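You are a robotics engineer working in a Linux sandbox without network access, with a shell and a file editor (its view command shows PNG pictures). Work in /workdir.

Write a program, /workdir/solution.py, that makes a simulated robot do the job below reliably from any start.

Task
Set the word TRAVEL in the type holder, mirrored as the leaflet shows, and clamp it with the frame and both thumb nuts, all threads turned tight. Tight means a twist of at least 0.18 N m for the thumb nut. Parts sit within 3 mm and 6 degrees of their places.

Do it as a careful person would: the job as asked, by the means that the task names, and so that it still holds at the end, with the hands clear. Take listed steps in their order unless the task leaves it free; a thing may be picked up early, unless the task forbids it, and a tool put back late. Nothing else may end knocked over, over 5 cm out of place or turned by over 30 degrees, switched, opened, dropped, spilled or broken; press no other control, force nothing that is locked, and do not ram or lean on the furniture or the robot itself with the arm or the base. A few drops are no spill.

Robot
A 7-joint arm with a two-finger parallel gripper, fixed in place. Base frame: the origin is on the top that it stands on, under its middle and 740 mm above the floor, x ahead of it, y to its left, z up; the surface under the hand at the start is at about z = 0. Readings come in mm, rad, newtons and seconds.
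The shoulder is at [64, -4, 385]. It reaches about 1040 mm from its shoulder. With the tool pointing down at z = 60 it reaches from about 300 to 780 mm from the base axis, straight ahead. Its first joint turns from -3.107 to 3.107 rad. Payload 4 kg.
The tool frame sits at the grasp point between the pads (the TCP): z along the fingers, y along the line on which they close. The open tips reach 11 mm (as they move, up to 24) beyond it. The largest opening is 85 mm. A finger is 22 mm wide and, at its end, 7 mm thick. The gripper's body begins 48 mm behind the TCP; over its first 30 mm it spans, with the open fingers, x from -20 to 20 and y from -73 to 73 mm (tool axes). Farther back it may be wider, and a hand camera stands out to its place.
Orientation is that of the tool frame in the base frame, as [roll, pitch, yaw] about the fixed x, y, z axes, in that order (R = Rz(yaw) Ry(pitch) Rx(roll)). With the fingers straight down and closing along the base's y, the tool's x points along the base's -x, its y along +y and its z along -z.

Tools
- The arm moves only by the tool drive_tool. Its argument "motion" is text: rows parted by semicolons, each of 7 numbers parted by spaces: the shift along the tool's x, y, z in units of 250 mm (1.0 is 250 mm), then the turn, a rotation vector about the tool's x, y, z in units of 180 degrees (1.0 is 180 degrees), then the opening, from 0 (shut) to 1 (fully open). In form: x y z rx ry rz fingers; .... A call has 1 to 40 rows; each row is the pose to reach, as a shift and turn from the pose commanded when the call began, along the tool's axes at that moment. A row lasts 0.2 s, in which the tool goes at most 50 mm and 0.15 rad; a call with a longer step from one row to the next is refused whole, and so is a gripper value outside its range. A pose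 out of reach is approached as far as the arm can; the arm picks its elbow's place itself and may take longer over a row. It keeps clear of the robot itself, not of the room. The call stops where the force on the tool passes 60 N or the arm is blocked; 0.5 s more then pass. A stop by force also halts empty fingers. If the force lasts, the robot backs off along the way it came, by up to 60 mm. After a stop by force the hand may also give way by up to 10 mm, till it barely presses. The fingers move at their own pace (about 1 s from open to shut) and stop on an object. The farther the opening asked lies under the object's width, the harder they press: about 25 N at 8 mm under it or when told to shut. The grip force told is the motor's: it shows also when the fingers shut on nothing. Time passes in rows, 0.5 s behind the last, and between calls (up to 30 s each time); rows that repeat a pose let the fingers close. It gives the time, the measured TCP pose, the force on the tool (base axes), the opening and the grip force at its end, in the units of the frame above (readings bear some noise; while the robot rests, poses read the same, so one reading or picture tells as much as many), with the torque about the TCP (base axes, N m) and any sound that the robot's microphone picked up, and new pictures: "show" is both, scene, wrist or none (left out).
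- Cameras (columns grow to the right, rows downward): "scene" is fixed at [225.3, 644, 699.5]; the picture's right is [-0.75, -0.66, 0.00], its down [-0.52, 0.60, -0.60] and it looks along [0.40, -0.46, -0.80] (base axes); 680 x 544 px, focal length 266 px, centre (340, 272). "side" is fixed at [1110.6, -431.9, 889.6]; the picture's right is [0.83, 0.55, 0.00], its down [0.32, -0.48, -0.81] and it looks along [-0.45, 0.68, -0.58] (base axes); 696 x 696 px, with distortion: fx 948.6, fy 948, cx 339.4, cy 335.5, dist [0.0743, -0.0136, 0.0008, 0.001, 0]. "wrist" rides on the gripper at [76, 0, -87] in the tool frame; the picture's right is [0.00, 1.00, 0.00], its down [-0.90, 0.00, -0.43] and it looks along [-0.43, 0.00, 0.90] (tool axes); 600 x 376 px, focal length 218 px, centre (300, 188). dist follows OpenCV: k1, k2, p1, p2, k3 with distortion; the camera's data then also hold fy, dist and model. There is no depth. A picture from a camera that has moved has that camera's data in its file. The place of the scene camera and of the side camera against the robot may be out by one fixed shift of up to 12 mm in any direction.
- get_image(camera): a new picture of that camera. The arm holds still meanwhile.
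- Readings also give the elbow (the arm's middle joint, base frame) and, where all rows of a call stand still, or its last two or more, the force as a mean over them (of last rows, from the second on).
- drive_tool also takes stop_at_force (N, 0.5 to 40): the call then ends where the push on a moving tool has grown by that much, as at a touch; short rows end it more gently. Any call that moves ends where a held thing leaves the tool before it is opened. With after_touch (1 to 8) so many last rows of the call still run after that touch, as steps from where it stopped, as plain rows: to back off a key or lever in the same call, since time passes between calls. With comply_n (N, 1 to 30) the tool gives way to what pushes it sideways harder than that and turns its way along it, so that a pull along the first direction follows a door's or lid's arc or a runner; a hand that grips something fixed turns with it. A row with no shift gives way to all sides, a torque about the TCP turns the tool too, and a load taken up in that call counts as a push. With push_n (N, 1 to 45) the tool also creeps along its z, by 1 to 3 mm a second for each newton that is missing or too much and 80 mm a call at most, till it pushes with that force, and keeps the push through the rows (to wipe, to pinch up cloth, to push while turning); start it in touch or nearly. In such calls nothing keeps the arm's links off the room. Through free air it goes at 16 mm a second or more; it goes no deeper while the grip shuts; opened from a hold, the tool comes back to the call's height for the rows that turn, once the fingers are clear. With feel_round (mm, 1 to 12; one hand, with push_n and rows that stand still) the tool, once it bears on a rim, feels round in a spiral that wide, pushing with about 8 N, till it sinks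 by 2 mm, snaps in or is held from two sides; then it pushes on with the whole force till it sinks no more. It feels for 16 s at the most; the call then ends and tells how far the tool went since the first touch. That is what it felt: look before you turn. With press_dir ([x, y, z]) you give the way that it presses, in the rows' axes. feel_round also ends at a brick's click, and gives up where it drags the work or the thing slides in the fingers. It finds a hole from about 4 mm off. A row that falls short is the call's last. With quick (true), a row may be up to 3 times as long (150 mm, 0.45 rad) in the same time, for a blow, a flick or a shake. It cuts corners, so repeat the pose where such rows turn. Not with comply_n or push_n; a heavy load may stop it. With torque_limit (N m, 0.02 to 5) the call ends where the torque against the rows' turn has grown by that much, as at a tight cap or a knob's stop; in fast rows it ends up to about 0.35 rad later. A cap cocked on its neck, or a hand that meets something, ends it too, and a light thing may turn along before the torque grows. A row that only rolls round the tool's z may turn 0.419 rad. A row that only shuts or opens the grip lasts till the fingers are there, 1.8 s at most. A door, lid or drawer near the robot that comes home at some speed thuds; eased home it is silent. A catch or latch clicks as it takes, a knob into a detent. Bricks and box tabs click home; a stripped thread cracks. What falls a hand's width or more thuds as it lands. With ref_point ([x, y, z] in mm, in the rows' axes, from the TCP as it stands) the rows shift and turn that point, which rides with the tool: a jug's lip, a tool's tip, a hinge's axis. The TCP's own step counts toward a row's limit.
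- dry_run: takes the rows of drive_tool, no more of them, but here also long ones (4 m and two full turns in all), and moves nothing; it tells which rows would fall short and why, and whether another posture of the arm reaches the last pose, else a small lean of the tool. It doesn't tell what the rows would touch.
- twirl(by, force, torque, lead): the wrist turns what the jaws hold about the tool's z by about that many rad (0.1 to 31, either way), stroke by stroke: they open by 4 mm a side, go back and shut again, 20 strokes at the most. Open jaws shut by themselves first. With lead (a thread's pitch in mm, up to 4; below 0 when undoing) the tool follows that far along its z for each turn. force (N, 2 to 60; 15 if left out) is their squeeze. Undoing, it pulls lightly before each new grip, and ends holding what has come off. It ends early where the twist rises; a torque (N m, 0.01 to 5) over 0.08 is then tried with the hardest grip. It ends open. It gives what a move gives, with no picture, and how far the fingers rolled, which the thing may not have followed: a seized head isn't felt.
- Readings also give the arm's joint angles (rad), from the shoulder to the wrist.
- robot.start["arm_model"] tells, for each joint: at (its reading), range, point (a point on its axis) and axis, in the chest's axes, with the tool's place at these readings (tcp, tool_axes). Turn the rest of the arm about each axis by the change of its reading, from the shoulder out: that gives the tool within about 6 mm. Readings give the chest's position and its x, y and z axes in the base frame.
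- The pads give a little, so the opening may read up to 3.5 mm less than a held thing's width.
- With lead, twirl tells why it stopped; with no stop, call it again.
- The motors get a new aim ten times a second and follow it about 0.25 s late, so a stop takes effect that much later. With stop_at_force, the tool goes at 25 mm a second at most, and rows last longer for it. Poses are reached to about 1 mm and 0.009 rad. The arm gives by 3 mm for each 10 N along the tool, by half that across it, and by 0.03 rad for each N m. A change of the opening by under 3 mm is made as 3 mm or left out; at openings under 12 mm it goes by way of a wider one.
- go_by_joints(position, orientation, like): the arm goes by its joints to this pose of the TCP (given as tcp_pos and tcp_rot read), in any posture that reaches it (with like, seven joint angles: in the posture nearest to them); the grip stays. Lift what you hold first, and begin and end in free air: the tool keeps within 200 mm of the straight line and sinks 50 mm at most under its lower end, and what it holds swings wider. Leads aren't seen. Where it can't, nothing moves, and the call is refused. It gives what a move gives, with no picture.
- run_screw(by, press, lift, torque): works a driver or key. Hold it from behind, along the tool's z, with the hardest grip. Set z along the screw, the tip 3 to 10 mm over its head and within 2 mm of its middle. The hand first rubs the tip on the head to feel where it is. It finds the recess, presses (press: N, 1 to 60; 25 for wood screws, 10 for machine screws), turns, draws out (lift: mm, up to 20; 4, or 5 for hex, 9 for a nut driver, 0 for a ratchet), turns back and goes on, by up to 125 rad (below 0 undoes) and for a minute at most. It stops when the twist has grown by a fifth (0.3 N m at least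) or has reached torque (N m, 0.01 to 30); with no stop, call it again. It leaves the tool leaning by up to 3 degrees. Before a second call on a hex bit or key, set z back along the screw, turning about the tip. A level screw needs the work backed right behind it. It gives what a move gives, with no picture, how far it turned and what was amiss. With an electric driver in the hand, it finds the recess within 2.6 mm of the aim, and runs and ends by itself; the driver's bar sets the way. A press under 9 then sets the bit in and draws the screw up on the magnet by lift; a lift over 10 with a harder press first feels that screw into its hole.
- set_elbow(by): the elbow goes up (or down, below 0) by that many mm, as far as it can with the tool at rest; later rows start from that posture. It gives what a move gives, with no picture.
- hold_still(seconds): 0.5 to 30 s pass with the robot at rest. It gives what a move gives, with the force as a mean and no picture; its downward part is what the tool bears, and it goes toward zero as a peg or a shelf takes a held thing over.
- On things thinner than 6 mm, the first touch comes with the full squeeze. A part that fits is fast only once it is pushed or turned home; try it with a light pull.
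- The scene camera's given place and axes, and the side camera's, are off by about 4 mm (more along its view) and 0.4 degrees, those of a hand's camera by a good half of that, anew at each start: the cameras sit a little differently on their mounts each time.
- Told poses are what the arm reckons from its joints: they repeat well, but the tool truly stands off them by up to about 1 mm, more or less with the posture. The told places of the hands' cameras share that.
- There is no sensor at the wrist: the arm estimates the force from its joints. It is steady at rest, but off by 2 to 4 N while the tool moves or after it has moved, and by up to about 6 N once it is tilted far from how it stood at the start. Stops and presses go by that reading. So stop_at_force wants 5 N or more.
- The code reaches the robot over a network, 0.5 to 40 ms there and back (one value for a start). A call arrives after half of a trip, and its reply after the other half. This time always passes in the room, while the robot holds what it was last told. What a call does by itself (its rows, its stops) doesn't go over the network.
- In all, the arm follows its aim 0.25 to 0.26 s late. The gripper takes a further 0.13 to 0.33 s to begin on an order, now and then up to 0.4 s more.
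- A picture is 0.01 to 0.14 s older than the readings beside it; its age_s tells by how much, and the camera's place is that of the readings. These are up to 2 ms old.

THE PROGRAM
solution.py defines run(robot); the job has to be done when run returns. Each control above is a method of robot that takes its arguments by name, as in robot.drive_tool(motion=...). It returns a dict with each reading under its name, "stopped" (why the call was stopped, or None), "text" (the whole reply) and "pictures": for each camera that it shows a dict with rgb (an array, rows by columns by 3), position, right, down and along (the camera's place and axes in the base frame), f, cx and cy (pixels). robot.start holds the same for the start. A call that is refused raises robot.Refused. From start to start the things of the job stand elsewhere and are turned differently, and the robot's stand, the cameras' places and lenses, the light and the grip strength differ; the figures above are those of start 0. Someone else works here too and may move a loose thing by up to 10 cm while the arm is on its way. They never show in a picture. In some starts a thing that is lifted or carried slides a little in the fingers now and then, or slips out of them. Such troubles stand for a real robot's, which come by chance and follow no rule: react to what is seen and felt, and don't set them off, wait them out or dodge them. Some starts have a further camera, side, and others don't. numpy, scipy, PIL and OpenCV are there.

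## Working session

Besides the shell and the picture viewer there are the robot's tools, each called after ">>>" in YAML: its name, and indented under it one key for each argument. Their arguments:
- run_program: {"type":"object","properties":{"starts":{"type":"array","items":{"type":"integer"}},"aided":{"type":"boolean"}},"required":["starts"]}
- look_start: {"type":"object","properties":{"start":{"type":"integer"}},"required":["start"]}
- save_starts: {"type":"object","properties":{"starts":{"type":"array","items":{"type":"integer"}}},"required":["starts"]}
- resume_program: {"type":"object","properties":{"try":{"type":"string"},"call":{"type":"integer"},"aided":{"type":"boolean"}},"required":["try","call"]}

Start 0 reads:
t: 0.0
tcp_pos: [543.6, 0.5, 328.9]
tcp_rot: [3.141, 0.002, -3.142]
wrist_force: [0.0, 0.0, 0.0]
moment: [0.0, 0.0, 0.0]
gripper_width: 85.0
gripper_force: 0.0
joint angles: [0.731, 0.85, 1.463, 1.517, -0.846, 1.525, -2.414]
elbow: [306.1, 206.0, 657.9]
chest position: [0.0, -0.1, 384.8]
chest axes: [[1.0, -0.0004, 0.0], [0.0004, 1.0, 0.0], [0.0, 0.0, 1.0]]
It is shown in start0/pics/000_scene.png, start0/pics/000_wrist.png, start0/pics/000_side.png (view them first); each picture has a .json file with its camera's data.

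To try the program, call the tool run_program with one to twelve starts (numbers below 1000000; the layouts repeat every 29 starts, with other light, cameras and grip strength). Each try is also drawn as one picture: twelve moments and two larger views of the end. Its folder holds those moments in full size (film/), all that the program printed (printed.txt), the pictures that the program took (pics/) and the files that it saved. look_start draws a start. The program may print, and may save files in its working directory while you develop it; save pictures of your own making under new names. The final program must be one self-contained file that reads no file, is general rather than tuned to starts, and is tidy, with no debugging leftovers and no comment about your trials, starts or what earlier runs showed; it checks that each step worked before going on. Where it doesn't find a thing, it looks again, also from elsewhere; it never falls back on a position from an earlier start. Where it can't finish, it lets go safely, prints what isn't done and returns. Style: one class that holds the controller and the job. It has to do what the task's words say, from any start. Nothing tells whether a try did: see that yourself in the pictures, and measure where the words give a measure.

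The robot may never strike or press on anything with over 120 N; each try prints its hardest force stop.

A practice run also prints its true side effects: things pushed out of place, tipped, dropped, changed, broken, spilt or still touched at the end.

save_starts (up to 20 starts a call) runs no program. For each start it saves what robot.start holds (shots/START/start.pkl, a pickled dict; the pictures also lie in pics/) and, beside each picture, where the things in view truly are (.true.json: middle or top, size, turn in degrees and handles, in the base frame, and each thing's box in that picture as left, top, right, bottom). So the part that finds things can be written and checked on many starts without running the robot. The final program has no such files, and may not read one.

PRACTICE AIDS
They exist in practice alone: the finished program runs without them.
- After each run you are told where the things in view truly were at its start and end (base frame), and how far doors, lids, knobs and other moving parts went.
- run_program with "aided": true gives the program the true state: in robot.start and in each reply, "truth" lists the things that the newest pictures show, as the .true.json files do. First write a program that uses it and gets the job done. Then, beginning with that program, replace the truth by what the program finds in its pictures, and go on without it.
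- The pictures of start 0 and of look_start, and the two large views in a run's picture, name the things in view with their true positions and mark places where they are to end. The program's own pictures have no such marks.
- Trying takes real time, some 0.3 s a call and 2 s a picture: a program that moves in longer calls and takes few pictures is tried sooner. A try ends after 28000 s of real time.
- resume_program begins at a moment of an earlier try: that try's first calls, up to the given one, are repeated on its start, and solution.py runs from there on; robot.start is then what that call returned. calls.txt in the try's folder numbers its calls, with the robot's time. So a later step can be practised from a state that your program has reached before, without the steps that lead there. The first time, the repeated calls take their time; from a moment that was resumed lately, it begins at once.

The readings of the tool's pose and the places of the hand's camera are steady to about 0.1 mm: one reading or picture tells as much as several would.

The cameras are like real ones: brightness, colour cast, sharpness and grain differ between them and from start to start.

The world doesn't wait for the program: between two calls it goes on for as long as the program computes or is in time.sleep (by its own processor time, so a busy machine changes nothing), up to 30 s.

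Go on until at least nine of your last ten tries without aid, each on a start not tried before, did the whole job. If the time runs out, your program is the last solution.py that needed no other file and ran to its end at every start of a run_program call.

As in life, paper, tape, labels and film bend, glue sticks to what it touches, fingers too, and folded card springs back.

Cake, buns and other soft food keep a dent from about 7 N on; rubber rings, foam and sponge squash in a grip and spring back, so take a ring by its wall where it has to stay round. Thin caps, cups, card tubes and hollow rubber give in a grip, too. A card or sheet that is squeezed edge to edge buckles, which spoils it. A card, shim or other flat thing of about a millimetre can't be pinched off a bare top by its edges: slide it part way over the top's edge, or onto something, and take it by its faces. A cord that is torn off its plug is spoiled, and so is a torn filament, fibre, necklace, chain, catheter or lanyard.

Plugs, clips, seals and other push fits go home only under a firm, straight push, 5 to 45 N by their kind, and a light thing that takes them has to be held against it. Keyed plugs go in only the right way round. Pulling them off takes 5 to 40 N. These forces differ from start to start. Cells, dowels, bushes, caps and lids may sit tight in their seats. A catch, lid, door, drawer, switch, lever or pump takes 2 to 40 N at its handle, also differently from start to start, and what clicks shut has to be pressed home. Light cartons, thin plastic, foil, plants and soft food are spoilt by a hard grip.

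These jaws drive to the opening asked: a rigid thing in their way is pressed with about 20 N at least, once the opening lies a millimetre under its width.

```bash
cd /workdir; ls -laR . | head -50; cat start0/pics/*.json; nproc; free -g
```

```text
.:
total 16
drwxr-xr-x  4 agent agent 4096 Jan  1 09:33 .
drwxr-xr-x 22 root  root  4096 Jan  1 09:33 ..
drwxr-xr-x  2 agent agent 4096 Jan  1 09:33 pics
drwxr-xr-x  3 agent agent 4096 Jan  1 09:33 start0

./pics:
total 8
drwxr-xr-x 2 agent agent 4096 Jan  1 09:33 .
drwxr-xr-x 4 agent agent 4096 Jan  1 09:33 ..

./start0:
total 12
drwxr-xr-x 3 agent agent 4096 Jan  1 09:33 .
drwxr-xr-x 4 agent agent 4096 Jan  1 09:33 ..
drwxr-xr-x 2 agent agent 4096 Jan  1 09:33 pics

./start0/pics:
total 1708
drwxr-xr-x 2 agent agent   4096 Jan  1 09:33 .
drwxr-xr-x 3 agent agent   4096 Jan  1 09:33 ..
-rw-r--r-- 1 agent agent    196 Jan  1  1970 000_scene.json
-rw-r--r-- 1 agent agent 641042 Jan  1  1970 000_scene.png
-rw-r--r-- 1 agent agent    272 Jan  1  1970 000_side.json
-rw-r--r-- 1 agent agent 729040 Jan  1  1970 000_side.png
-rw-r--r-- 1 agent agent    189 Jan  1  1970 000_wrist.json
-rw-r--r-- 1 agent agent 355947 Jan  1  1970 000_wrist.png
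{"position": [225.3, 644.0, 699.5], "right": [-0.7542, -0.6566, 0.0], "down": [-0.5235, 0.6013, -0.6037], "along": [0.3964, -0.4553, -0.7972], "f": 265.9, "cx": 340.0, "cy": 272.0, "age_s": 0.039}{"position": [1110.6, -431.9, 889.6], "right": [0.8337, 0.5523, 0.0], "down": [0.3208, -0.4843, -0.814], "along": [-0.4496, 0.6786, -0.5809], "f": 948.6, "cx": 339.4, "cy": 335.5, "fy": 948.0, "dist": [0.0743, -0.0136, 0.0008, 0.001, 0], "model": "radial", "age_s": 0.017}{"position": [467.3, 0.5, 416.3], "right": [-0.0007, 1.0, 0.0007], "down": [0.9029, 0.0004, 0.4298], "along": [0.4298, 0.001, -0.9029], "f": 218.4, "cx": 300.0, "cy": 188.0, "age_s": 0.032}2
               total        used        free      shared  buff/cache   available
Mem:               3           0           3           0           0           3
Swap:              0           0           0
```

View /workdir/start0/pics/000_scene.png

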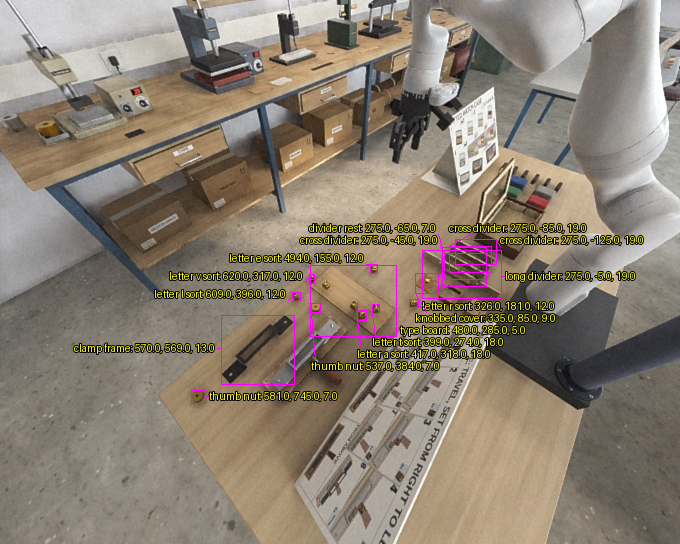

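View /workdir/start0/pics/000_wrist.png

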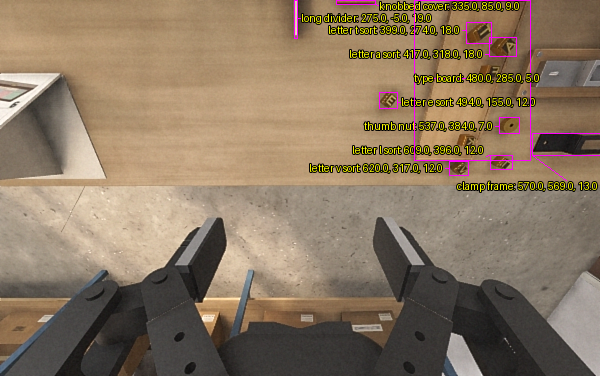

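View /workdir/start0/pics/000_side.png

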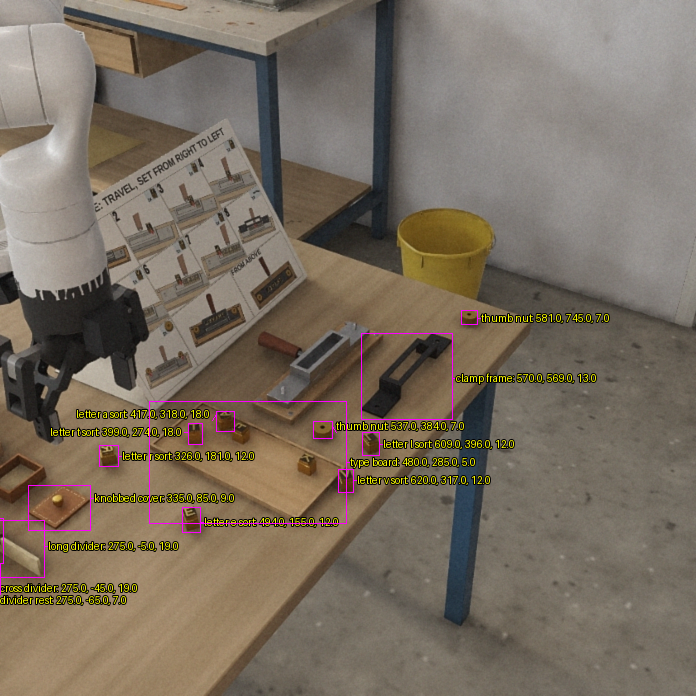

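>>> save_starts:
  starts: [0,1,2,3,4,5,6,7,8,9,10,11,12,13,14,15,16,17,18,19]

```text
shots/0: start.pkl, pics/000_scene.true.json, pics/000_wrist.true.json, pics/000_side.true.json
shots/1: start.pkl, pics/000_scene.true.json, pics/000_wrist.true.json, pics/000_side.true.json
shots/2: start.pkl, pics/000_scene.true.json, pics/000_wrist.true.json, pics/000_side.true.json
shots/3: start.pkl, pics/000_scene.true.json, pics/000_wrist.true.json, pics/000_side.true.json
shots/4: start.pkl, pics/000_scene.true.json, pics/000_wrist.true.json, pics/000_side.true.json
shots/5: start.pkl, pics/000_scene.true.json, pics/000_wrist.true.json, pics/000_side.true.json
shots/6: start.pkl, pics/000_scene.true.json, pics/000_wrist.true.json, pics/000_side.true.json
shots/7: start.pkl, pics/000_scene.true.json, pics/000_wrist.true.json, pics/000_side.true.json
shots/8: start.pkl, pics/000_scene.true.json, pics/000_wrist.true.json, pics/000_side.true.json
shots/9: start.pkl, pics/000_scene.true.json, pics/000_wrist.true.json, pics/000_side.true.json
shots/10: start.pkl, pics/000_scene.true.json, pics/000_wrist.true.json, pics/000_side.true.json
shots/11: start.pkl, pics/000_scene.true.json, pics/000_wrist.true.json, pics/000_side.true.json
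shots/12: start.pkl, pics/000_scene.true.json, pics/000_wrist.true.json, pics/000_side.true.json
shots/13: start.pkl, pics/000_scene.true.json, pics/000_wrist.true.json, pics/000_side.true.json
start 14: the simulator could not run this start; take another
shots/15: start.pkl, pics/000_scene.true.json, pics/000_wrist.true.json, pics/000_side.true.json
shots/16: start.pkl, pics/000_scene.true.json, pics/000_wrist.true.json, pics/000_side.true.json
shots/17: start.pkl, pics/000_scene.true.json, pics/000_wrist.true.json, pics/000_side.true.json
shots/18: start.pkl, pics/000_scene.true.json, pics/000_wrist.true.json, pics/000_side.true.json
shots/19: start.pkl, pics/000_scene.true.json, pics/000_wrist.true.json, pics/000_side.true.json
```

>>> save_starts:
  starts: [20,21,22,23,24,25,26,27,28,43]

```text
shots/20: start.pkl, pics/000_scene.true.json, pics/000_wrist.true.json, pics/000_side.true.json
shots/21: start.pkl, pics/000_scene.true.json, pics/000_wrist.true.json, pics/000_side.true.json
shots/22: start.pkl, pics/000_scene.true.json, pics/000_wrist.true.json, pics/000_side.true.json
shots/23: start.pkl, pics/000_scene.true.json, pics/000_wrist.true.json, pics/000_side.true.json
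shots/24: start.pkl, pics/000_scene.true.json, pics/000_wrist.true.json, pics/000_side.true.json
shots/25: start.pkl, pics/000_scene.true.json, pics/000_wrist.true.json, pics/000_side.true.json
shots/26: start.pkl, pics/000_scene.true.json, pics/000_wrist.true.json, pics/000_side.true.json
shots/27: start.pkl, pics/000_scene.true.json, pics/000_wrist.true.json, pics/000_side.true.json
shots/28: start.pkl, pics/000_scene.true.json, pics/000_wrist.true.json, pics/000_side.true.json
shots/43: start.pkl, pics/000_scene.true.json, pics/000_wrist.true.json, pics/000_side.true.json
```

```bash
cd /workdir; ls shots/0 shots/0/pics; cat shots/0/pics/000_side.true.json; echo; python -c "
import pickle
d=pickle.load(open('shots/0/start.pkl','rb'))
for k,v in d.items():
    if k=='pictures':
        for c,p in v.items(): print(c,{a:(b if a!='rgb' else b.shape) for a,b in p.items()})
    else: print(k,v)
"; python -V; pip list 2>/dev/null
```

```text
shots/0:
pics
start.pkl

shots/0/pics:
000_scene.json
000_scene.png
000_scene.true.json
000_side.json
000_side.png
000_side.true.json
000_wrist.json
000_wrist.png
000_wrist.true.json
{"time_s": 0.0, "things": [{"name": "letter t sort", "centre": [399.0, 274.0, 18.0], "size": [16.0, 20.0, 23.0], "yaw": 42.0, "tilt": 0, "foot_top_z": [6.0, 29.0], "box": [188, 423, 202, 444]}, {"name": "letter r sort", "centre": [326.0, 181.0, 12.0], "size": [16.0, 20.0, 23.0], "yaw": -38.0, "tilt": 0, "foot_top_z": [0.0, 23.0], "box": [99, 445, 118, 466]}, {"name": "letter a sort", "centre": [417.0, 318.0, 18.0], "size": [16.0, 20.0, 23.0], "yaw": 148.0, "tilt": 0, "foot_top_z": [6.0, 29.0], "box": [216, 411, 234, 431]}, {"name": "letter v sort", "centre": [620.0, 317.0, 12.0], "size": [16.0, 20.0, 23.0], "yaw": 46.0, "tilt": 0, "foot_top_z": [0.0, 23.0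], "box": [338, 469, 353, 492]}, {"name": "letter e sort", "centre": [494.0, 155.0, 12.0], "size": [16.0, 20.0, 23.0], "yaw": -124.0, "tilt": 0, "foot_top_z": [0.0, 23.0], "box": [182, 507, 200, 532]}, {"name": "letter l sort", "centre": [609.0, 396.0, 12.0], "size": [16.0, 20.0, 23.0], "yaw": -117.0, "tilt": 0, "foot_top_z": [0.0, 23.0], "box": [362, 432, 379, 455]}, {"name": "clamp frame", "centre": [570.0, 569.0, 13.0], "size": [220.0, 36.0, 26.0], "yaw": -89.0, "tilt": 0, "foot_top_z": [0.0, 26.0], "box": [361, 333, 452, 419]}, {"name": "thumb nut", "centre": [581.0, 745.0, 7.0], "size": [26.0, 26.0, 14.0], "yaw": 125.0, "tilt": 0, "foot_top_z": [0.0, 14.0], "box": [461, 310, 477, 324]}, {"name": "thumb nut", "centre": [537.0, 384.0, 7.0], "size": [26.0, 26.0, 14.0], "yaw": -149.0, "tilt": 0, "foot_top_z": [0.0, 14.0], "box": [313, 421, 332, 438]}, {"name": "knobbed cover", "centre": [335.0, 85.0, 9.0], "size": [58.0, 49.0, 18.0], "yaw": -90.0, "tilt": 0, "foot_top_z": [0.0, 18.0], "box": [28, 485, 90, 530]}, {"name": "long divider", "centre": [275.0, -5.0, 19.0], "size": [258.0, 4.0, 28.0], "yaw": 0.0, "tilt": 0, "foot_top_z": [5.0, 33.0], "box": [-25, 520, 44, 577]}, {"name": "cross divider", "centre": [275.0, -45.0, 19.0], "size": [135.0, 4.0, 28.0], "yaw": 0.0, "tilt": 0, "foot_top_z": [5.0, 33.0], "box": [-25, 562, -20, 576]}, {"name": "cross divider", "centre": [275.0, -85.0, 19.0], "size": [135.0, 4.0, 28.0], "yaw": 0.0, "tilt": 0, "foot_top_z": [5.0, 33.0]}, {"name": "divider rest", "centre": [275.0, -65.0, 7.0], "size": [150.0, 90.0, 14.0], "yaw": -90.0, "tilt": 0, "foot_top_z": [0.0, 14.0], "box": [-24, 518, 3, 563]}, {"name": "cross divider", "centre": [275.0, -125.0, 19.0], "size": [135.0, 4.0, 28.0], "yaw": 0.0, "tilt": 0, "foot_top_z": [5.0, 33.0]}, {"name":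 "type board", "centre": [480.0, 285.0, 5.0], "size": [112.0, 250.0, 9.0], "yaw": 90.0, "tilt": 0, "foot_top_z": [0.0, 9.0], "box": [149, 401, 346, 523]}]}
stopped None
text t: 0.0
tcp_pos: [543.6, 0.5, 328.9]
tcp_rot: [3.141, 0.002, -3.142]
wrist_force: [0.0, 0.0, 0.0]
moment: [0.0, 0.0, 0.0]
gripper_width: 85.0
gripper_force: 0.0
joint angles: [0.731, 0.85, 1.463, 1.517, -0.846, 1.525, -2.414]
elbow: [306.1, 206.0, 657.9]
chest position: [0.0, -0.1, 384.8]
chest axes: [[1.0, -0.0004, 0.0], [0.0004, 1.0, 0.0], [0.0, 0.0, 1.0]]
t 0.0
tcp_pos [543.6, 0.5, 328.9]
tcp_rot [3.141, 0.002, -3.142]
wrist_force [0.0, 0.0, 0.0]
moment [0.0, 0.0, 0.0]
gripper_width 85.0
gripper_force 0.0
joint angles [0.731, 0.85, 1.463, 1.517, -0.846, 1.525, -2.414]
elbow [306.1, 206.0, 657.9]
chest position [0.0, -0.1, 384.8]
chest axes [[1.0, -0.0004, 0.0], [0.0004, 1.0, 0.0], [0.0, 0.0, 1.0]]
scene {'position': array([225.3, 644. , 699.5]), 'right': array([-0.7542, -0.6566,  0.    ]), 'down': array([-0.5235,  0.6013, -0.6037]), 'along': array([ 0.3964, -0.4553, -0.7972]), 'f': 265.9, 'cx': 340.0, 'cy': 272.0, 'age_s': 0.039, 'rgb': (544, 680, 3)}
wrist {'position': array([467.3,   0.5, 416.3]), 'right': array([-7.e-04,  1.e+00,  7.e-04]), 'down': array([9.029e-01, 4.000e-04, 4.298e-01]), 'along': array([ 0.4298,  0.001 , -0.9029]), 'f': 218.4, 'cx': 300.0, 'cy': 188.0, 'age_s': 0.032, 'rgb': (376, 600, 3)}
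side {'position': array([1110.6, -431.9,  889.6]), 'right': array([0.8337, 0.5523, 0.    ]), 'down': array([ 0.3208, -0.4843, -0.814 ]), 'along': array([-0.4496,  0.6786, -0.5809]), 'f': 948.6, 'cx': 339.4, 'cy': 335.5, 'fy': 948.0, 'dist': array([ 0.0743, -0.0136,  0.0008,  0.001 ,  0.    ]), 'model': 'radial', 'age_s': 0.017, 'rgb': (696, 696, 3)}
arm_model {'at': [0.73129, 0.8505, 1.46241, 1.51687, -0.84596, 1.52472, -2.41327], 'range': [[-3.05433, 3.05433], [-2.19911, 2.19911], [-3.05433, 3.05433], [0.03491, 2.53073], [-3.05433, 3.05433], [-2.04204, 2.04204], [-3.05433, 3.05433]], 'point': [[60.0, 0.0, -128.3], [63.6, -4.0, 0.0], [185.5, 96.9, 138.8], [305.9, 205.8, 272.8], [464.1, 70.6, 258.5], [543.2, 0.4, 253.7], [543.5, 0.6, 86.2]], 'axis': [[0.0, 0.0, 1.0], [-0.6678, 0.7443, 0.0], [-0.5594, -0.502, -0.6596], [0.4158, 0.5184, -0.7472], [-0.7462, 0.6642, 0.0456], [0.6649, 0.7469, 0.0009], [-0.0009, -0.0004, 1.0]], 'slides': [False, False, False, False, False, False, False], 'tcp': [543.6, 0.7, -55.8], 'tool_axes': [[-1.0, -0.0009, -0.0009], [-0.0009, 1.0, 0.0004], [0.0009, 0.0004, -1.0]]}
Python 3.13.15
```

```bash
cd /workdir; python -c "
import json,glob,os,pickle
for s in sorted(int(x) for x in os.listdir('shots')):
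    things={}
    try: d=pickle.load(open(f'shots/{s}/start.pkl','rb'))
    except Exception as e: print(s,e); continue
    print('==',s,d['tcp_pos'],d['tcp_rot'],d['joint angles'],{c:(p['rgb'].shape[:2],p['f'],p['position'].tolist(), p.get('dist')) for c,p in d['pictures'].items()})
    for f in glob.glob(f'shots/{s}/pics/*.true.json'):
        for t in json.load(open(f))['things']:
            things[(t['name'],tuple(t['centre']))]=t
    print('   ', '; '.join(f\"{t['name'].replace('letter ','').replace(' sort','')} {[int(x) for x in t['centre']]} {t['yaw']:.0f}{' TILT' if t['tilt'] else ''}\" for k,t in sorted(things.items()) if 'divider' not in k[0]))
"; python -c "import cv2,scipy,numpy,PIL;print(cv2.__version__,scipy.__version__,numpy.__version__,PIL.__version__)"; python -c "import matplotlib" ; python -c "import torch"; python -c "import sklearn"; which gcc g++ cc; fc-list | head
```

```text
== 0 [543.6, 0.5, 328.9] [3.141, 0.002, -3.142] [0.731, 0.85, 1.463, 1.517, -0.846, 1.525, -2.414] {'scene': ((544, 680), 265.9, [225.3, 644.0, 699.5], None), 'wrist': ((376, 600), 218.4, [467.3, 0.5, 416.3], None), 'side': ((696, 696), 948.6, [1110.6, -431.9, 889.6], array([ 0.0743, -0.0136,  0.0008,  0.001 ,  0.    ]))}
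    clamp frame [570, 569, 13] -89; knobbed cover [335, 85, 9] -90; a [417, 318, 18] 148; e [494, 155, 12] -124; l [609, 396, 12] -117; r [326, 181, 12] -38; t [399, 274, 18] 42; v [620, 317, 12] 46; thumb nut [537, 384, 7] -149; thumb nut [581, 745, 7] 125; type board [480, 285, 5] 90
== 1 [515.5, -172.1, 288.6] [3.141, 0.0, 3.142] [0.065, 0.586, 0.688, 1.564, -0.398, 1.134, -2.429] {'scene': ((544, 680), 259.0, [223.0, -639.1, 543.2], None), 'wrist': ((376, 600), 218.4, [439.5, -171.7, 375.6], None), 'side': ((696, 696), 720.6, [330.8, -741.7, 752.0], array([ 0.0743, -0.0136,  0.0008,  0.001 ,  0.    ]))}
    clamp frame [702, -104, 13] 46; knobbed cover [191, -283, 9] -135; leaflet [354, 53, 133] 47; a [291, -244, 12] 40; e [466, -397, 8] 76 TILT; f [432, -207, 18] 45; k [511, -286, 18] 45; l [638, -247, 12] -114; r [445, -47, 12] 71; t [382, -415, 12] -76; v [586, -205, 12] -123; thumb nut [525, 9, 7] 114; thumb nut [560, -246, 7] 75; type board [435, -244, 5] 45
== 2 [536.4, 88.7, 280.7] [-3.142, 0.002, -3.142] [-0.353, 0.717, -0.927, 1.545, 0.604, 1.185, 2.454] {'scene': ((544, 680), 259.5, [222.0, -640.7, 700.8], None), 'wrist': ((376, 600), 218.4, [460.1, 88.8, 367.9], None), 'side': ((696, 696), 693.0, [523.0, -430.9, 1000.0], array([ 0.0743, -0.0136,  0.0008,  0.001 ,  0.    ]))}
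    clamp frame [718, -96, 13] 74; leaflet [369, 76, 133] 37; a [567, -310, 12] 43; e [493, -389, 12] 99; f [467, -172, 18] 45; k [547, -251, 18] 45; l [465, -342, 12] -154; r [514, -9, 12] 83; t [402, -257, 12] 51; v [621, -189, 12] -51; thumb nut [605, 70, 7] 82; thumb nut [689, 188, 7] -151; type board [470, -209, 5] 45
== 3 [416.5, 166.8, 353.7] [3.14, 0.0, 3.135] [-0.138, 0.351, -0.77, 1.717, 0.26, 1.18, 2.435] {'scene': ((544, 680), 256.8, [56.0, 644.7, 699.6], None), 'wrist': ((376, 600), 218.4, [340.0, 167.6, 441.2], None), 'side': ((696, 696), 948.6, [892.6, 1275.5, 895.1], array([ 0.0743, -0.0136,  0.0008,  0.001 ,  0.    ]))}
    clamp frame [555, 584, 13] -70; knobbed cover [335, 85, 9] -90; a [576, 277, 18] 14; e [613, 424, 12] 14; f [447, 315, 18] 92; k [558, 318, 18] 92; l [531, 176, 12] -125; r [416, 267, 18] 82; t [342, 388, 12] 162; v [401, 173, 12] 33; stud box [255, 85, 10] -90; thumb nut [351, 432, 7] -111; thumb nut [644, 562, 7] 52; type board [475, 291, 5] 92
== 4 [361.0, -405.6, 280.1] [3.141, 0.0, -3.142] [-0.888, 0.572, 0.075, 1.492, -0.045, 1.079, -2.169] {'scene': ((544, 680), 342.9, [401.7, 490.6, 700.8], None), 'wrist': ((376, 600), 218.4, [285.4, -405.1, 367.1], None), 'side': ((696, 696), 720.1, [477.6, -892.3, 636.0], array([ 0.0743, -0.0136,  0.0008,  0.001 ,  0.    ]))}
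    clamp frame [744, -100, 13] 36; knobbed cover [191, -283, 9] -135; a [426, -284, 18] 97; e [413, -379, 12] 51; f [432, -207, 18] 45; k [511, -286, 18] 45; l [275, -179, 12] 135; r [494, -405, 12] -53; t [564, -221, 12] 60; v [650, -211, 12] -103; stud box [134, -226, 10] -135; thumb nut [570, 60, 7] -131; thumb nut [775, 103, 7] -153; type board [435, -244, 5] 45
== 5 [352.7, 413.6, 280.0] [3.141, 0.0, 3.142] [0.848, 0.586, -0.171, 1.48, 0.106, 1.084, 2.1] {'scene': ((544, 680), 268.0, [55.2, 643.2, 700.0], None), 'wrist': ((376, 600), 218.4, [276.7, 413.0, 367.5], None), 'side': ((696, 696), 948.6, [1104.3, 604.8, 1152.2], array([ 0.0743, -0.0136,  0.0008,  0.001 ,  0.    ]))}
    clamp frame [542, 519, 13] 14; knobbed cover [14, 318, 9] -135; leaflet [200, 703, 133] 39; a [395, 431, 12] -161; e [65, 480, 12] 104; f [255, 394, 18] 45; k [334, 315, 18] 45; l [444, 380, 12] -53; r [203, 239, 12] -109; t [215, 450, 18] -30; v [275, 566, 12] 113; thumb nut [372, 603, 7] 166; thumb nut [664, 617, 7] -36; type board [258, 357, 5] 45
== 6 [403.0, 274.6, 268.6] [3.141, 0.0, 3.141] [0.511, 0.469, -0.23, 1.737, 0.127, 0.949, 2.351] {'scene': ((544, 680), 348.1, [53.0, -639.2, 542.9], None), 'wrist': ((376, 600), 218.4, [326.9, 274.0, 356.3], None), 'side': ((696, 696), 948.6, [415.1, -983.4, 884.0], array([ 0.0743, -0.0136,  0.0008,  0.001 ,  0.    ]))}
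    clamp frame [759, -53, 13] 25; leaflet [450, 174, 133] 50; a [652, -151, 12] -21; e [674, -214, 12] -36; l [318, -45, 12] -61; r [352, -115, 12] -66; t [398, -204, 12] -40; v [535, 39, 12] 54; thumb nut [736, 207, 7] 84; thumb nut [826, 173, 7] -58
== 7 [310.5, 446.3, 312.4] [3.14, 0.0, 3.141] [1.002, 0.557, -0.089, 1.408, 0.051, 1.176, 2.044] {'scene': ((544, 680), 326.4, [59.1, -490.8, 547.1], None), 'wrist': ((376, 600), 218.4, [234.5, 446.0, 399.7], None), 'side': ((696, 696), 836.6, [899.5, -119.2, 785.6], array([ 0.0743, -0.0136,  0.0008,  0.001 ,  0.    ]))}
    clamp frame [627, 231, 13] 89; leaflet [180, 395, 133] 94; a [573, 174, 18] -16; e [382, 265, 12] -39; f [452, 209, 18] 90; l [598, 69, 12] 43; r [523, 82, 12] 136; t [315, 379, 12] -19; v [488, 159, 18] -89; thumb nut [537, 630, 7] 29; thumb nut [582, 402, 7] 116; type board [480, 185, 5] 90
== 8 [497.2, 120.1, 345.1] [-3.142, 0.0, 3.141] [-0.278, 0.538, -0.862, 1.541, 0.421, 1.258, 2.496] {'scene': ((544, 680), 351.8, [404.4, -639.2, 543.6], None), 'wrist': ((376, 600), 218.4, [421.6, 120.0, 432.6], None), 'side': ((696, 696), 754.4, [1181.8, 2.9, 837.8], array([ 0.0743, -0.0136,  0.0008,  0.001 ,  0.    ]))}
    clamp frame [875, 56, 13] -145; leaflet [470, 162, 133] 40; a [522, -80, 18] 124; e [568, 17, 12] 27; f [548, -102, 18] 47; l [434, -232, 12] 55; r [494, -250, 12] 163; t [744, -83, 12] -72; v [430, -130, 12] -57; thumb nut [666, 142, 7] -159; thumb nut [803, 158, 7] -151; type board [552, -139, 5] 47
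== 9 [180.4, 422.9, 358.4] [-3.141, 0.0, 3.138] [1.23, 0.358, -0.086, 1.578, 0.033, 1.208, 1.817] {'scene': ((544, 680), 344.1, [398.6, 644.4, 698.2], None), 'wrist': ((376, 600), 218.4, [104.9, 423.6, 445.8], None), 'side': ((696, 696), 721.1, [1054.7, -95.7, 740.1], array([ 0.0743, -0.0136,  0.0008,  0.001 ,  0.    ]))}
    clamp frame [369, 555, 13] 86; leaflet [177, 379, 133] 94; a [513, 399, 12] -9; e [600, 29, 12] -173; l [436, 88, 12] 101; r [548, 323, 12] -97; t [365, 304, 12] -88; v [609, 343, 12] -123; thumb nut [529, 558, 7] 70; thumb nut [565, 426, 7] 66
== 10 [517.4, 168.9, 293.5] [3.141, 0.0, 3.14] [-0.066, 0.627, -0.696, 1.515, 0.424, 1.154, 2.431] {'scene': ((544, 680), 255.6, [227.7, 498.0, 699.5], None), 'wrist': ((376, 600), 218.4, [442.3, 169.2, 381.0], None), 'side': ((696, 696), 948.6, [1156.6, -316.6, 1009.6], array([ 0.0743, -0.0136,  0.0008,  0.001 ,  0.    ]))}
    clamp frame [588, 512, 13] -74; knobbed cover [335, -15, 9] -90; leaflet [203, 386, 133] 96; a [513, 183, 18] 67; e [474, 262, 12] 99; f [445, 192, 18] 86; k [556, 184, 18] 86; l [475, 29, 12] -59; r [358, 364, 12] -69; t [630, 173, 12] 127; v [571, 269, 12] 39; stud box [255, -15, 10] -90; thumb nut [386, 548, 7] -59; thumb nut [473, 589, 7] 29; type board [471, 166, 5] 86
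== 11 [512.7, 279.3, 256.1] [-3.142, 0.0, 3.14] [0.354, 0.688, -0.342, 1.412, 0.243, 1.082, 2.402] {'scene': ((544, 680), 295.2, [60.5, -643.1, 706.0], None), 'wrist': ((376, 600), 218.4, [436.4, 279.4, 343.5], None), 'side': ((696, 696), 776.8, [833.6, 882.6, 841.7], array([ 0.0743, -0.0136,  0.0008,  0.001 ,  0.    ]))}
    clamp frame [598, 682, 13] -100; knobbed cover [335, 85, 9] -90; leaflet [199, 418, 133] 98; a [409, 187, 12] 160; e [366, 449, 12] -149; f [452, 309, 18] 90; k [564, 309, 18] 90; l [607, 452, 12] -98; r [636, 194, 12] -149; t [464, 148, 12] 30; v [386, 386, 12] 143; stud box [255, 85, 10] -90; thumb nut [381, 653, 7] 86; thumb nut [420, 710, 7] -11; type board [480, 285, 5] 90
== 12 [338.7, -424.1, 330.1] [3.141, 0.0, 3.141] [-0.827, 0.532, 0.272, 1.401, -0.145, 1.227, -2.032] {'scene': ((544, 680), 264.0, [406.4, 491.3, 702.3], None), 'wrist': ((376, 600), 218.4, [262.5, -424.0, 417.3], None), 'side': ((696, 696), 700.1, [527.9, -794.7, 793.2], array([ 0.0743, -0.0136,  0.0008,  0.001 ,  0.    ]))}
    clamp frame [783, 15, 13] 68; knobbed cover [262, -212, 9] -135; a [495, -391, 12] -171; e [682, -136, 12] -97; l [453, -229, 12] -56; r [508, 2, 12] 163; t [620, -266, 12] 8; v [442, -296, 12] 46; stud box [205, -156, 10] -135; thumb nut [673, -78, 7] 121; thumb nut [858, 163, 7] 9
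== 13 [473.8, 116.7, 289.9] [-3.141, 0.0, 3.141] [-0.265, 0.539, -0.805, 1.721, 0.436, 1.068, 2.457] {'scene': ((544, 680), 299.1, [56.4, 495.5, 699.3], None), 'wrist': ((376, 600), 218.4, [398.2, 117.2, 376.9], None), 'side': ((696, 696), 676.8, [878.9, 787.1, 862.8], array([ 0.0743, -0.0136,  0.0008,  0.001 ,  0.    ]))}
    clamp frame [535, 475, 13] 87; knobbed cover [335, 85, 9] -90; a [559, 159, 12] -29; e [375, 387, 12] -47; f [452, 309, 18] 90; k [564, 309, 18] 90; l [399, 254, 18] -118; r [537, 109, 12] 120; t [490, 281, 18] 37; v [600, 428, 12] 40; stud box [255, 85, 10] -90; thumb nut [377, 708, 7] 145; thumb nut [583, 693, 7] -78; type board [480, 285, 5] 90
== 15 [489.1, -236.6, 361.1] [3.142, 0.0, -3.142] [-0.201, 0.487, 0.492, 1.41, -0.23, 1.302, -2.438] {'scene': ((544, 680), 315.4, [222.2, -639.8, 702.0], None), 'wrist': ((376, 600), 218.4, [413.1, -236.7, 448.6], None), 'side': ((696, 696), 701.9, [250.7, -693.0, 780.8], array([ 0.0743, -0.0136,  0.0008,  0.001 ,  0.    ]))}
    clamp frame [653, -128, 13] 48; leaflet [377, 89, 133] 39; a [643, -254, 12] 84; e [415, -123, 12] -140; f [409, -240, 18] 56; k [502, -303, 18] 56; l [359, -211, 18] 41; r [350, -254, 18] 171; t [459, -49, 12] 26; v [256, -215, 12] -43; thumb nut [611, 77, 7] -107; thumb nut [780, -35, 7] -109; type board [419, -275, 5] 56
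== 16 [530.1, -45.4, 296.6] [-3.141, 0.0, -3.14] [0.475, 0.611, 0.93, 1.607, -0.518, 1.189, -2.573] {'scene': ((544, 680), 305.3, [56.1, -495.0, 699.4], None), 'wrist': ((376, 600), 218.4, [454.5, -46.2, 384.2], None), 'side': ((696, 696), 755.4, [1118.7, -121.2, 741.8], array([ 0.0743, -0.0136,  0.0008,  0.001 ,  0.    ]))}
    clamp frame [578, -223, 13] -113; leaflet [340, 57, 133] 46; a [438, -93, 12] 77; e [383, -281, 18] -37; f [397, -243, 18] 45; k [476, -322, 18] 45; l [321, -377, 12] 79; r [615, -307, 12] -97; t [300, -326, 12] -122; v [363, -430, 12] 18; thumb nut [500, -12, 7] 75; thumb nut [678, -6, 7] 63; type board [400, -279, 5] 45
== 17 [442.2, -315.0, 361.0] [3.141, 0.0, 3.141] [-0.536, 0.48, 0.251, 1.382, -0.119, 1.293, -2.349] {'scene': ((544, 680), 320.2, [54.4, -639.9, 542.6], None), 'wrist': ((376, 600), 218.4, [366.9, -314.5, 448.6], None), 'side': ((696, 696), 682.5, [447.4, -777.2, 634.5], array([ 0.0743, -0.0136,  0.0008,  0.001 ,  0.    ]))}
    clamp frame [751, -78, 13] 44; knobbed cover [262, -212, 9] -135; a [503, 39, 12] -19; e [501, -52, 12] -112; f [482, -151, 18] 40; k [554, -237, 18] 40; l [543, -337, 8] 125 TILT; r [368, -177, 8] -163 TILT; t [664, -237, 12] 7; v [592, -162, 12] -129; thumb nut [850, 67, 7] 159; thumb nut [854, 169, 7] -25; type board [482, -187, 5] 40
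== 18 [551.9, -172.1, 299.7] [3.141, 0.002, -3.141] [0.072, 0.656, 0.721, 1.415, -0.442, 1.234, -2.449] {'scene': ((544, 680), 346.0, [399.6, -491.9, 699.6], None), 'wrist': ((376, 600), 218.4, [476.3, -172.0, 386.9], None), 'side': ((696, 696), 948.6, [455.1, -1140.3, 920.5], array([ 0.0743, -0.0136,  0.0008,  0.001 ,  0.    ]))}
    clamp frame [626, -176, 13] -124; leaflet [404, 91, 133] 45; a [314, -288, 12] 118; e [426, -71, 12] -105; f [432, -207, 18] 45; k [511, -286, 18] 45; l [372, -319, 12] -28; r [230, -219, 12] -150; t [270, -173, 12] -162; v [404, -354, 12] 137; thumb nut [780, 23, 7] 105; thumb nut [810, -53, 7] -81; type board [435, -244, 5] 45
== 19 [481.3, 190.8, 331.0] [3.141, 0.0, 3.141] [-0.021, 0.525, -0.698, 1.539, 0.353, 1.206, 2.405] {'scene': ((544, 680), 277.1, [220.9, -639.4, 542.2], None), 'wrist': ((376, 600), 218.4, [405.2, 191.0, 418.3], None), 'side': ((696, 696), 651.8, [539.1, -757.6, 766.3], array([ 0.0743, -0.0136,  0.0008,  0.001 ,  0.    ]))}
    clamp frame [701, -84, 13] 22; leaflet [386, 74, 133] 44; a [254, -152, 12] 175; e [407, -360, 12] -100; l [594, -171, 12] -96; r [494, -71, 12] 88; t [364, -304, 12] -128; v [644, -226, 12] 47; thumb nut [586, 65, 7] -155; thumb nut [748, 181, 7] 68
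== 20 [540.0, 64.1, 288.9] [3.142, 0.004, 3.14] [-0.461, 0.771, -1.073, 1.532, 0.702, 1.258, 2.426] {'scene': ((544, 680), 242.7, [405.9, 644.8, 539.4], None), 'wrist': ((376, 600), 218.4, [463.7, 64.3, 376.1], None), 'side': ((696, 696), 779.4, [857.6, -120.4, 765.9], array([ 0.0743, -0.0136,  0.0008,  0.001 ,  0.    ]))}
    clamp frame [580, 510, 13] 92; knobbed cover [335, 85, 9] -90; a [510, 392, 12] 9; e [464, 197, 12] -155; f [452, 309, 18] 90; k [564, 309, 18] 90; l [534, 163, 12] 58; r [632, 378, 12] -5; t [358, 399, 12] 132; v [577, 165, 12] 131; stud box [255, 85, 10] -90; thumb nut [427, 687, 7] -56; thumb nut [497, 653, 7] -56; type board [480, 285, 5] 90
== 21 [395.7, -345.7, 255.2] [-3.142, 0.0, 3.142] [-0.737, 0.555, 0.099, 1.618, -0.065, 0.972, -2.283] {'scene': ((544, 680), 320.5, [401.4, 490.7, 700.8], None), 'wrist': ((376, 600), 218.4, [319.6, -345.2, 342.6], None), 'side': ((696, 696), 711.5, [1170.5, 167.2, 707.1], array([ 0.0743, -0.0136,  0.0008,  0.001 ,  0.    ]))}
    clamp frame [712, -78, 13] -98; knobbed cover [191, -283, 9] -135; a [450, -377, 18] -177; e [359, -107, 12] -61; f [439, -248, 18] 32; k [498, -343, 18] 32; l [431, -206, 18] -154; r [638, -211, 12] 163; t [563, -223, 12] -106; v [479, -73, 12] -135; stud box [134, -226, 10] -135; thumb nut [556, 25, 7] -89; thumb nut [657, 175, 7] 148; type board [433, -284, 5] 32
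== 22 [533.6, -103.6, 275.4] [-3.142, 0.002, -3.14] [0.258, 0.62, 0.77, 1.595, -0.466, 1.117, -2.515] {'scene': ((544, 680), 301.1, [227.6, -643.1, 541.6], None), 'wrist': ((376, 600), 218.4, [458.3, -104.1, 362.7], None), 'side': ((696, 696), 750.4, [235.0, -686.6, 619.1], array([ 0.0743, -0.0136,  0.0008,  0.001 ,  0.    ]))}
    clamp frame [684, 143, 13] 43; knobbed cover [262, -212, 9] -135; leaflet [406, 128, 133] 34; a [646, -111, 12] 55; e [454, -105, 18] 78; f [510, -121, 18] 48; k [593, -197, 18] 48; l [517, -16, 12] -25; r [365, -146, 12] -39; t [349, -224, 12] -156; v [392, -281, 12] 172; stud box [205, -156, 10] -135; thumb nut [751, -60, 7] -179; thumb nut [823, 3, 7] 57; type board [515, -158, 5] 48
== 23 [528.0, -129.1, 338.0] [-3.142, 0.0, -3.14] [0.241, 0.564, 0.843, 1.484, -0.429, 1.288, -2.492] {'scene': ((544, 680), 310.5, [57.3, -642.9, 701.5], None), 'wrist': ((376, 600), 218.4, [452.5, -129.6, 425.4], None), 'side': ((696, 696), 683.7, [498.1, -950.1, 614.6], array([ 0.0743, -0.0136,  0.0008,  0.001 ,  0.    ]))}
    clamp frame [667, -240, 13] -135; leaflet [383, 90, 133] 54; a [439, -384, 12] -120; e [376, -400, 12] 37; f [432, -207, 18] 45; k [511, -286, 18] 45; l [263, -191, 12] -1; r [234, -149, 12] 142; t [318, -254, 12] 72; v [434, -80, 12] 97; thumb nut [627, -129, 7] -108; thumb nut [826, -54, 7] -7; type board [435, -244, 5] 45
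== 24 [148.9, 416.1, 314.0] [3.141, 0.0, -3.141] [1.271, 0.374, -0.119, 1.71, 0.049, 1.059, 1.735] {'scene': ((544, 680), 239.1, [397.7, 495.7, 697.7], None), 'wrist': ((376, 600), 218.4, [72.7, 416.3, 401.4], None), 'side': ((696, 696), 696.8, [895.4, -115.3, 619.6], array([ 0.0743, -0.0136,  0.0008,  0.001 ,  0.    ]))}
    clamp frame [565, 466, 13] 75; cufflink pad [175, 85, 13] -90; leaflet [180, 458, 133] 99; a [511, 308, 18] 48; e [538, 189, 12] -74; f [447, 299, 18] 91; l [360, 398, 12] -85; r [624, 154, 12] -143; t [494, 158, 12] 14; v [400, 292, 18] -56; thumb nut [447, 659, 7] 34; thumb nut [515, 669, 7] 43
== 25 [463.1, 172.3, 277.2] [3.142, 0.0, 3.141] [-0.04, 0.532, -0.656, 1.716, 0.372, 1.021, 2.395] {'scene': ((544, 680), 263.7, [227.0, -491.4, 542.8], None), 'wrist': ((376, 600), 218.4, [386.8, 172.2, 364.8], None), 'side': ((696, 696), 738.6, [365.9, -756.2, 584.5], array([ 0.0743, -0.0136,  0.0008,  0.001 ,  0.    ]))}
    clamp frame [753, -42, 13] -149; leaflet [398, 128, 133] 49; a [476, -292, 18] -168; e [613, -150, 12] 144; l [345, -248, 12] -145; r [611, -203, 12] 90; t [439, -60, 12] -140; v [419, -146, 18] -36; thumb nut [706, 125, 7] 164; thumb nut [889, 41, 7] -79
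== 26 [322.7, -327.4, 360.4] [-3.141, 0.0, 3.141] [-0.85, 0.307, 0.065, 1.642, -0.021, 1.192, -2.224] {'scene': ((544, 680), 305.0, [228.9, -642.5, 543.7], None), 'wrist': ((376, 600), 218.4, [247.3, -326.9, 447.7], None), 'side': ((696, 696), 948.6, [454.4, -867.8, 1086.8], array([ 0.0743, -0.0136,  0.0008,  0.001 ,  0.    ]))}
    clamp frame [755, 10, 13] -121; knobbed cover [226, -247, 9] -135; a [412, -298, 12] -97; e [352, -97, 12] 84; f [467, -172, 18] 45; k [547, -251, 18] 45; l [505, -22, 12] -124; r [334, -258, 12] -174; t [652, -109, 12] 110; v [490, 24, 12] -148; stud box [170, -191, 10] -135; thumb nut [471, -77, 7] -60; thumb nut [620, 94, 7] -120; type board [470, -209, 5] 45
== 27 [530.1, -117.8, 256.7] [3.141, 0.0, -3.141] [0.243, 0.656, 0.798, 1.621, -0.517, 1.087, -2.443] {'scene': ((544, 680), 270.1, [229.3, -645.5, 701.7], None), 'wrist': ((376, 600), 218.4, [454.9, -117.7, 344.0], None), 'side': ((696, 696), 753.2, [606.8, -825.4, 622.9], array([ 0.0743, -0.0136,  0.0008,  0.001 ,  0.    ]))}
    clamp frame [765, -10, 13] 65; knobbed cover [262, -212, 9] -135; leaflet [407, 154, 133] 40; a [403, -227, 12] 132; e [673, -190, 12] 171; f [492, -132, 18] 49; k [576, -206, 18] 49; l [528, -21, 12] 79; r [383, -312, 12] 157; t [637, -154, 12] 111; v [545, -237, 18] -82; stud box [205, -156, 10] -135; thumb nut [595, 104, 7] -140; thumb nut [840, 123, 7] 25; type board [497, -169, 5] 49
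== 28 [-15.9, -459.1, 299.8] [3.14, 0.0, 3.142] [-1.663, 0.468, 0.11, 1.607, -0.056, 1.072, -1.354] {'scene': ((544, 680), 332.2, [52.1, -647.3, 697.2], None), 'wrist': ((376, 600), 218.4, [-92.0, -459.5, 387.2], None), 'side': ((696, 696), 894.2, [-496.2, -1206.8, 767.3], array([ 0.0743, -0.0136,  0.0008,  0.001 ,  0.    ]))}
    clamp frame [565, -602, 13] -4; knobbed cover [35, -335, 9] -180; a [172, -214, 12] 45; e [80, -389, 12] 135; l [346, -611, 12] -72; r [366, -525, 12] -142; t [387, -641, 12] -92; v [410, -387, 12] -177; stud box [35, -255, 10] -180; thumb nut [486, -528, 7] 86; thumb nut [517, -330, 7] -135
== 43 [402.6, 119.1, 324.4] [3.141, 0.002, -3.142] [-0.353, 0.344, -0.887, 1.868, 0.302, 1.07, 2.489] {'scene': ((544, 680), 272.4, [403.5, -639.0, 543.6], None), 'wrist': ((376, 600), 218.4, [327.1, 118.3, 411.6], None), 'side': ((696, 696), 705.1, [458.2, -735.4, 697.4], array([ 0.0743, -0.0136,  0.0008,  0.001 ,  0.    ]))}
    clamp frame [689, -170, 13] 44; leaflet [408, 156, 133] 38; a [585, -199, 12] 102; e [552, -162, 12] -125; f [467, -172, 18] 45; l [627, -114, 12] 59; r [448, -55, 12] 0; t [366, -238, 12] 140; v [477, -330, 10] 135 TILT; thumb nut [769, 40, 7] -163; thumb nut [804, -2, 7] 58
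4.12.0 1.16.1 2.3.5 12.3.0Traceback (most recent call last):
  File "<string>", line 1, in <module>
    import matplotlib
ModuleNotFoundError: No module named 'matplotlib'
Traceback (most recent call last):
  File "<string>", line 1, in <module>
    import torch
ModuleNotFoundError: No module named 'torch'
Traceback (most recent call last):
  File "<string>", line 1, in <module>
    import sklearn
ModuleNotFoundError: No module named 'sklearn'
which: no gcc in (/usr/local/sbin:/usr/local/bin:/usr/sbin:/usr/bin:/sbin:/bin)
which: no g++ in (/usr/local/sbin:/usr/local/bin:/usr/sbin:/usr/bin:/sbin:/bin)
which: no cc in (/usr/local/sbin:/usr/local/bin:/usr/sbin:/usr/bin:/sbin:/bin)
bash: fc-list: command not found
```

```bash
cd /workdir; grep -h -o '{[^{}]*"tilt": [1-9][^{}]*}' shots/*/pics/*side.true.json; grep -h -o '{"name": "leaflet[^{}]*}' shots/1/pics/*.true.json;  python -c "
import cv2
im=cv2.imread('shots/0/pics/000_side.png')
cv2.imwrite('/tmp/a.png',cv2.resize(im[110:460,70:500],None,fx=3,fy=3,interpolation=cv2.INTER_CUBIC))
"
```

```text
{"name": "letter e sort", "centre": [466.0, -397.0, 8.0], "size": [16.0, 20.0, 23.0], "yaw": 76.0, "tilt": 90, "foot_top_z": [0.0, 16.0], "box": [312, 503, 332, 530]}
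{"name": "letter r sort", "centre": [368.0, -177.0, 8.0], "size": [16.0, 20.0, 23.0], "yaw": -163.0, "tilt": 90, "foot_top_z": [0.0, 16.0], "box": [98, 480, 125, 506]}
{"name": "letter l sort", "centre": [543.0, -337.0, 8.0], "size": [16.0, 20.0, 23.0], "yaw": 125.0, "tilt": 90, "foot_top_z": [0.0, 16.0], "box": [277, 544, 304, 574]}
{"name": "letter v sort", "centre": [477.0, -330.0, 10.0], "size": [16.0, 20.0, 23.0], "yaw": 135.0, "tilt": 90, "foot_top_z": [0.0, 20.0], "box": [227, 554, 252, 586]}
{"name": "leaflet", "centre": [354.0, 53.0, 133.0], "size": [420.0, 193.0, 265.0], "yaw": 47.0, "tilt": 0, "foot_top_z": [0.0, 265.0], "box": [255, 207, 371, 352]}
{"name": "leaflet", "centre": [354.0, 53.0, 133.0], "size": [420.0, 193.0, 265.0], "yaw": 47.0, "tilt": 0, "foot_top_z": [0.0, 265.0], "box": [-25, 33, 249, 420]}
{"name": "leaflet", "centre": [354.0, 53.0, 133.0], "size": [420.0, 193.0, 265.0], "yaw": 47.0, "tilt": 0, "foot_top_z": [0.0, 265.0], "box": [356, 0, 600, 163]}
```

View /tmp/a.png

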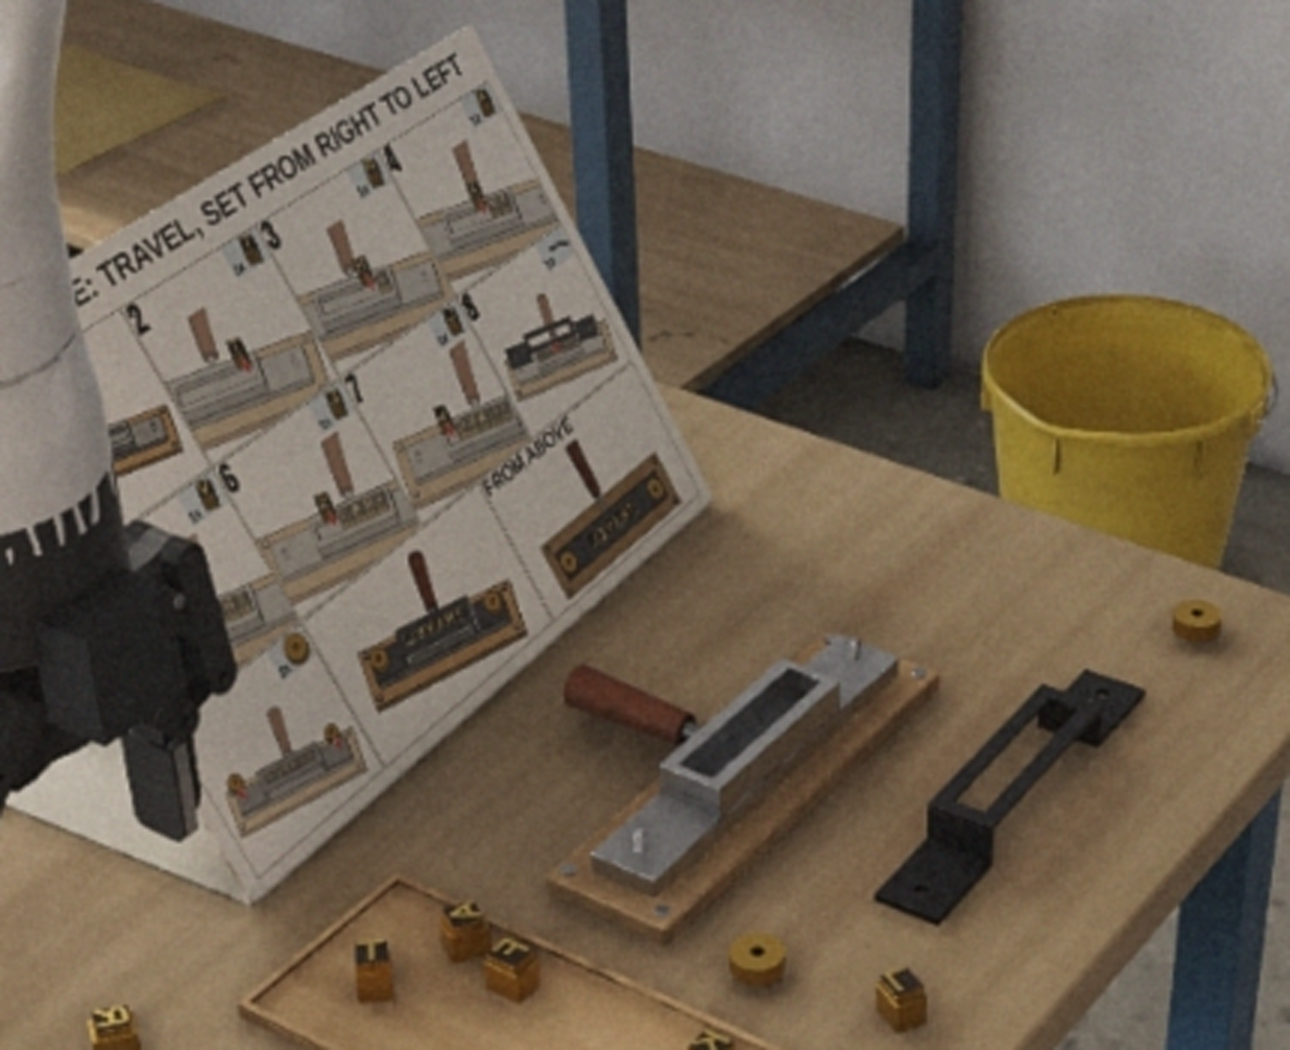

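>>> look_start:
  start: 17

```text
t: 0.0
tcp_pos: [442.2, -315.0, 361.0]
tcp_rot: [3.141, 0.0, 3.141]
wrist_force: [0.0, 0.0, 0.0]
moment: [0.0, 0.0, 0.0]
gripper_width: 85.2
gripper_force: 0.0
joint angles: [-0.536, 0.48, 0.251, 1.382, -0.119, 1.293, -2.349]
elbow: [224.9, -104.9, 757.1]
chest position: [-0.1, -0.1, 384.7]
chest axes: [[1.0, 0.0, 0.0], [0.0, 1.0, 0.0], [0.0, 0.0, 1.0]]
pictures: runs/003_start17/pics/000_scene.png, runs/003_start17/pics/000_wrist.png, runs/003_start17/pics/000_side.png
```

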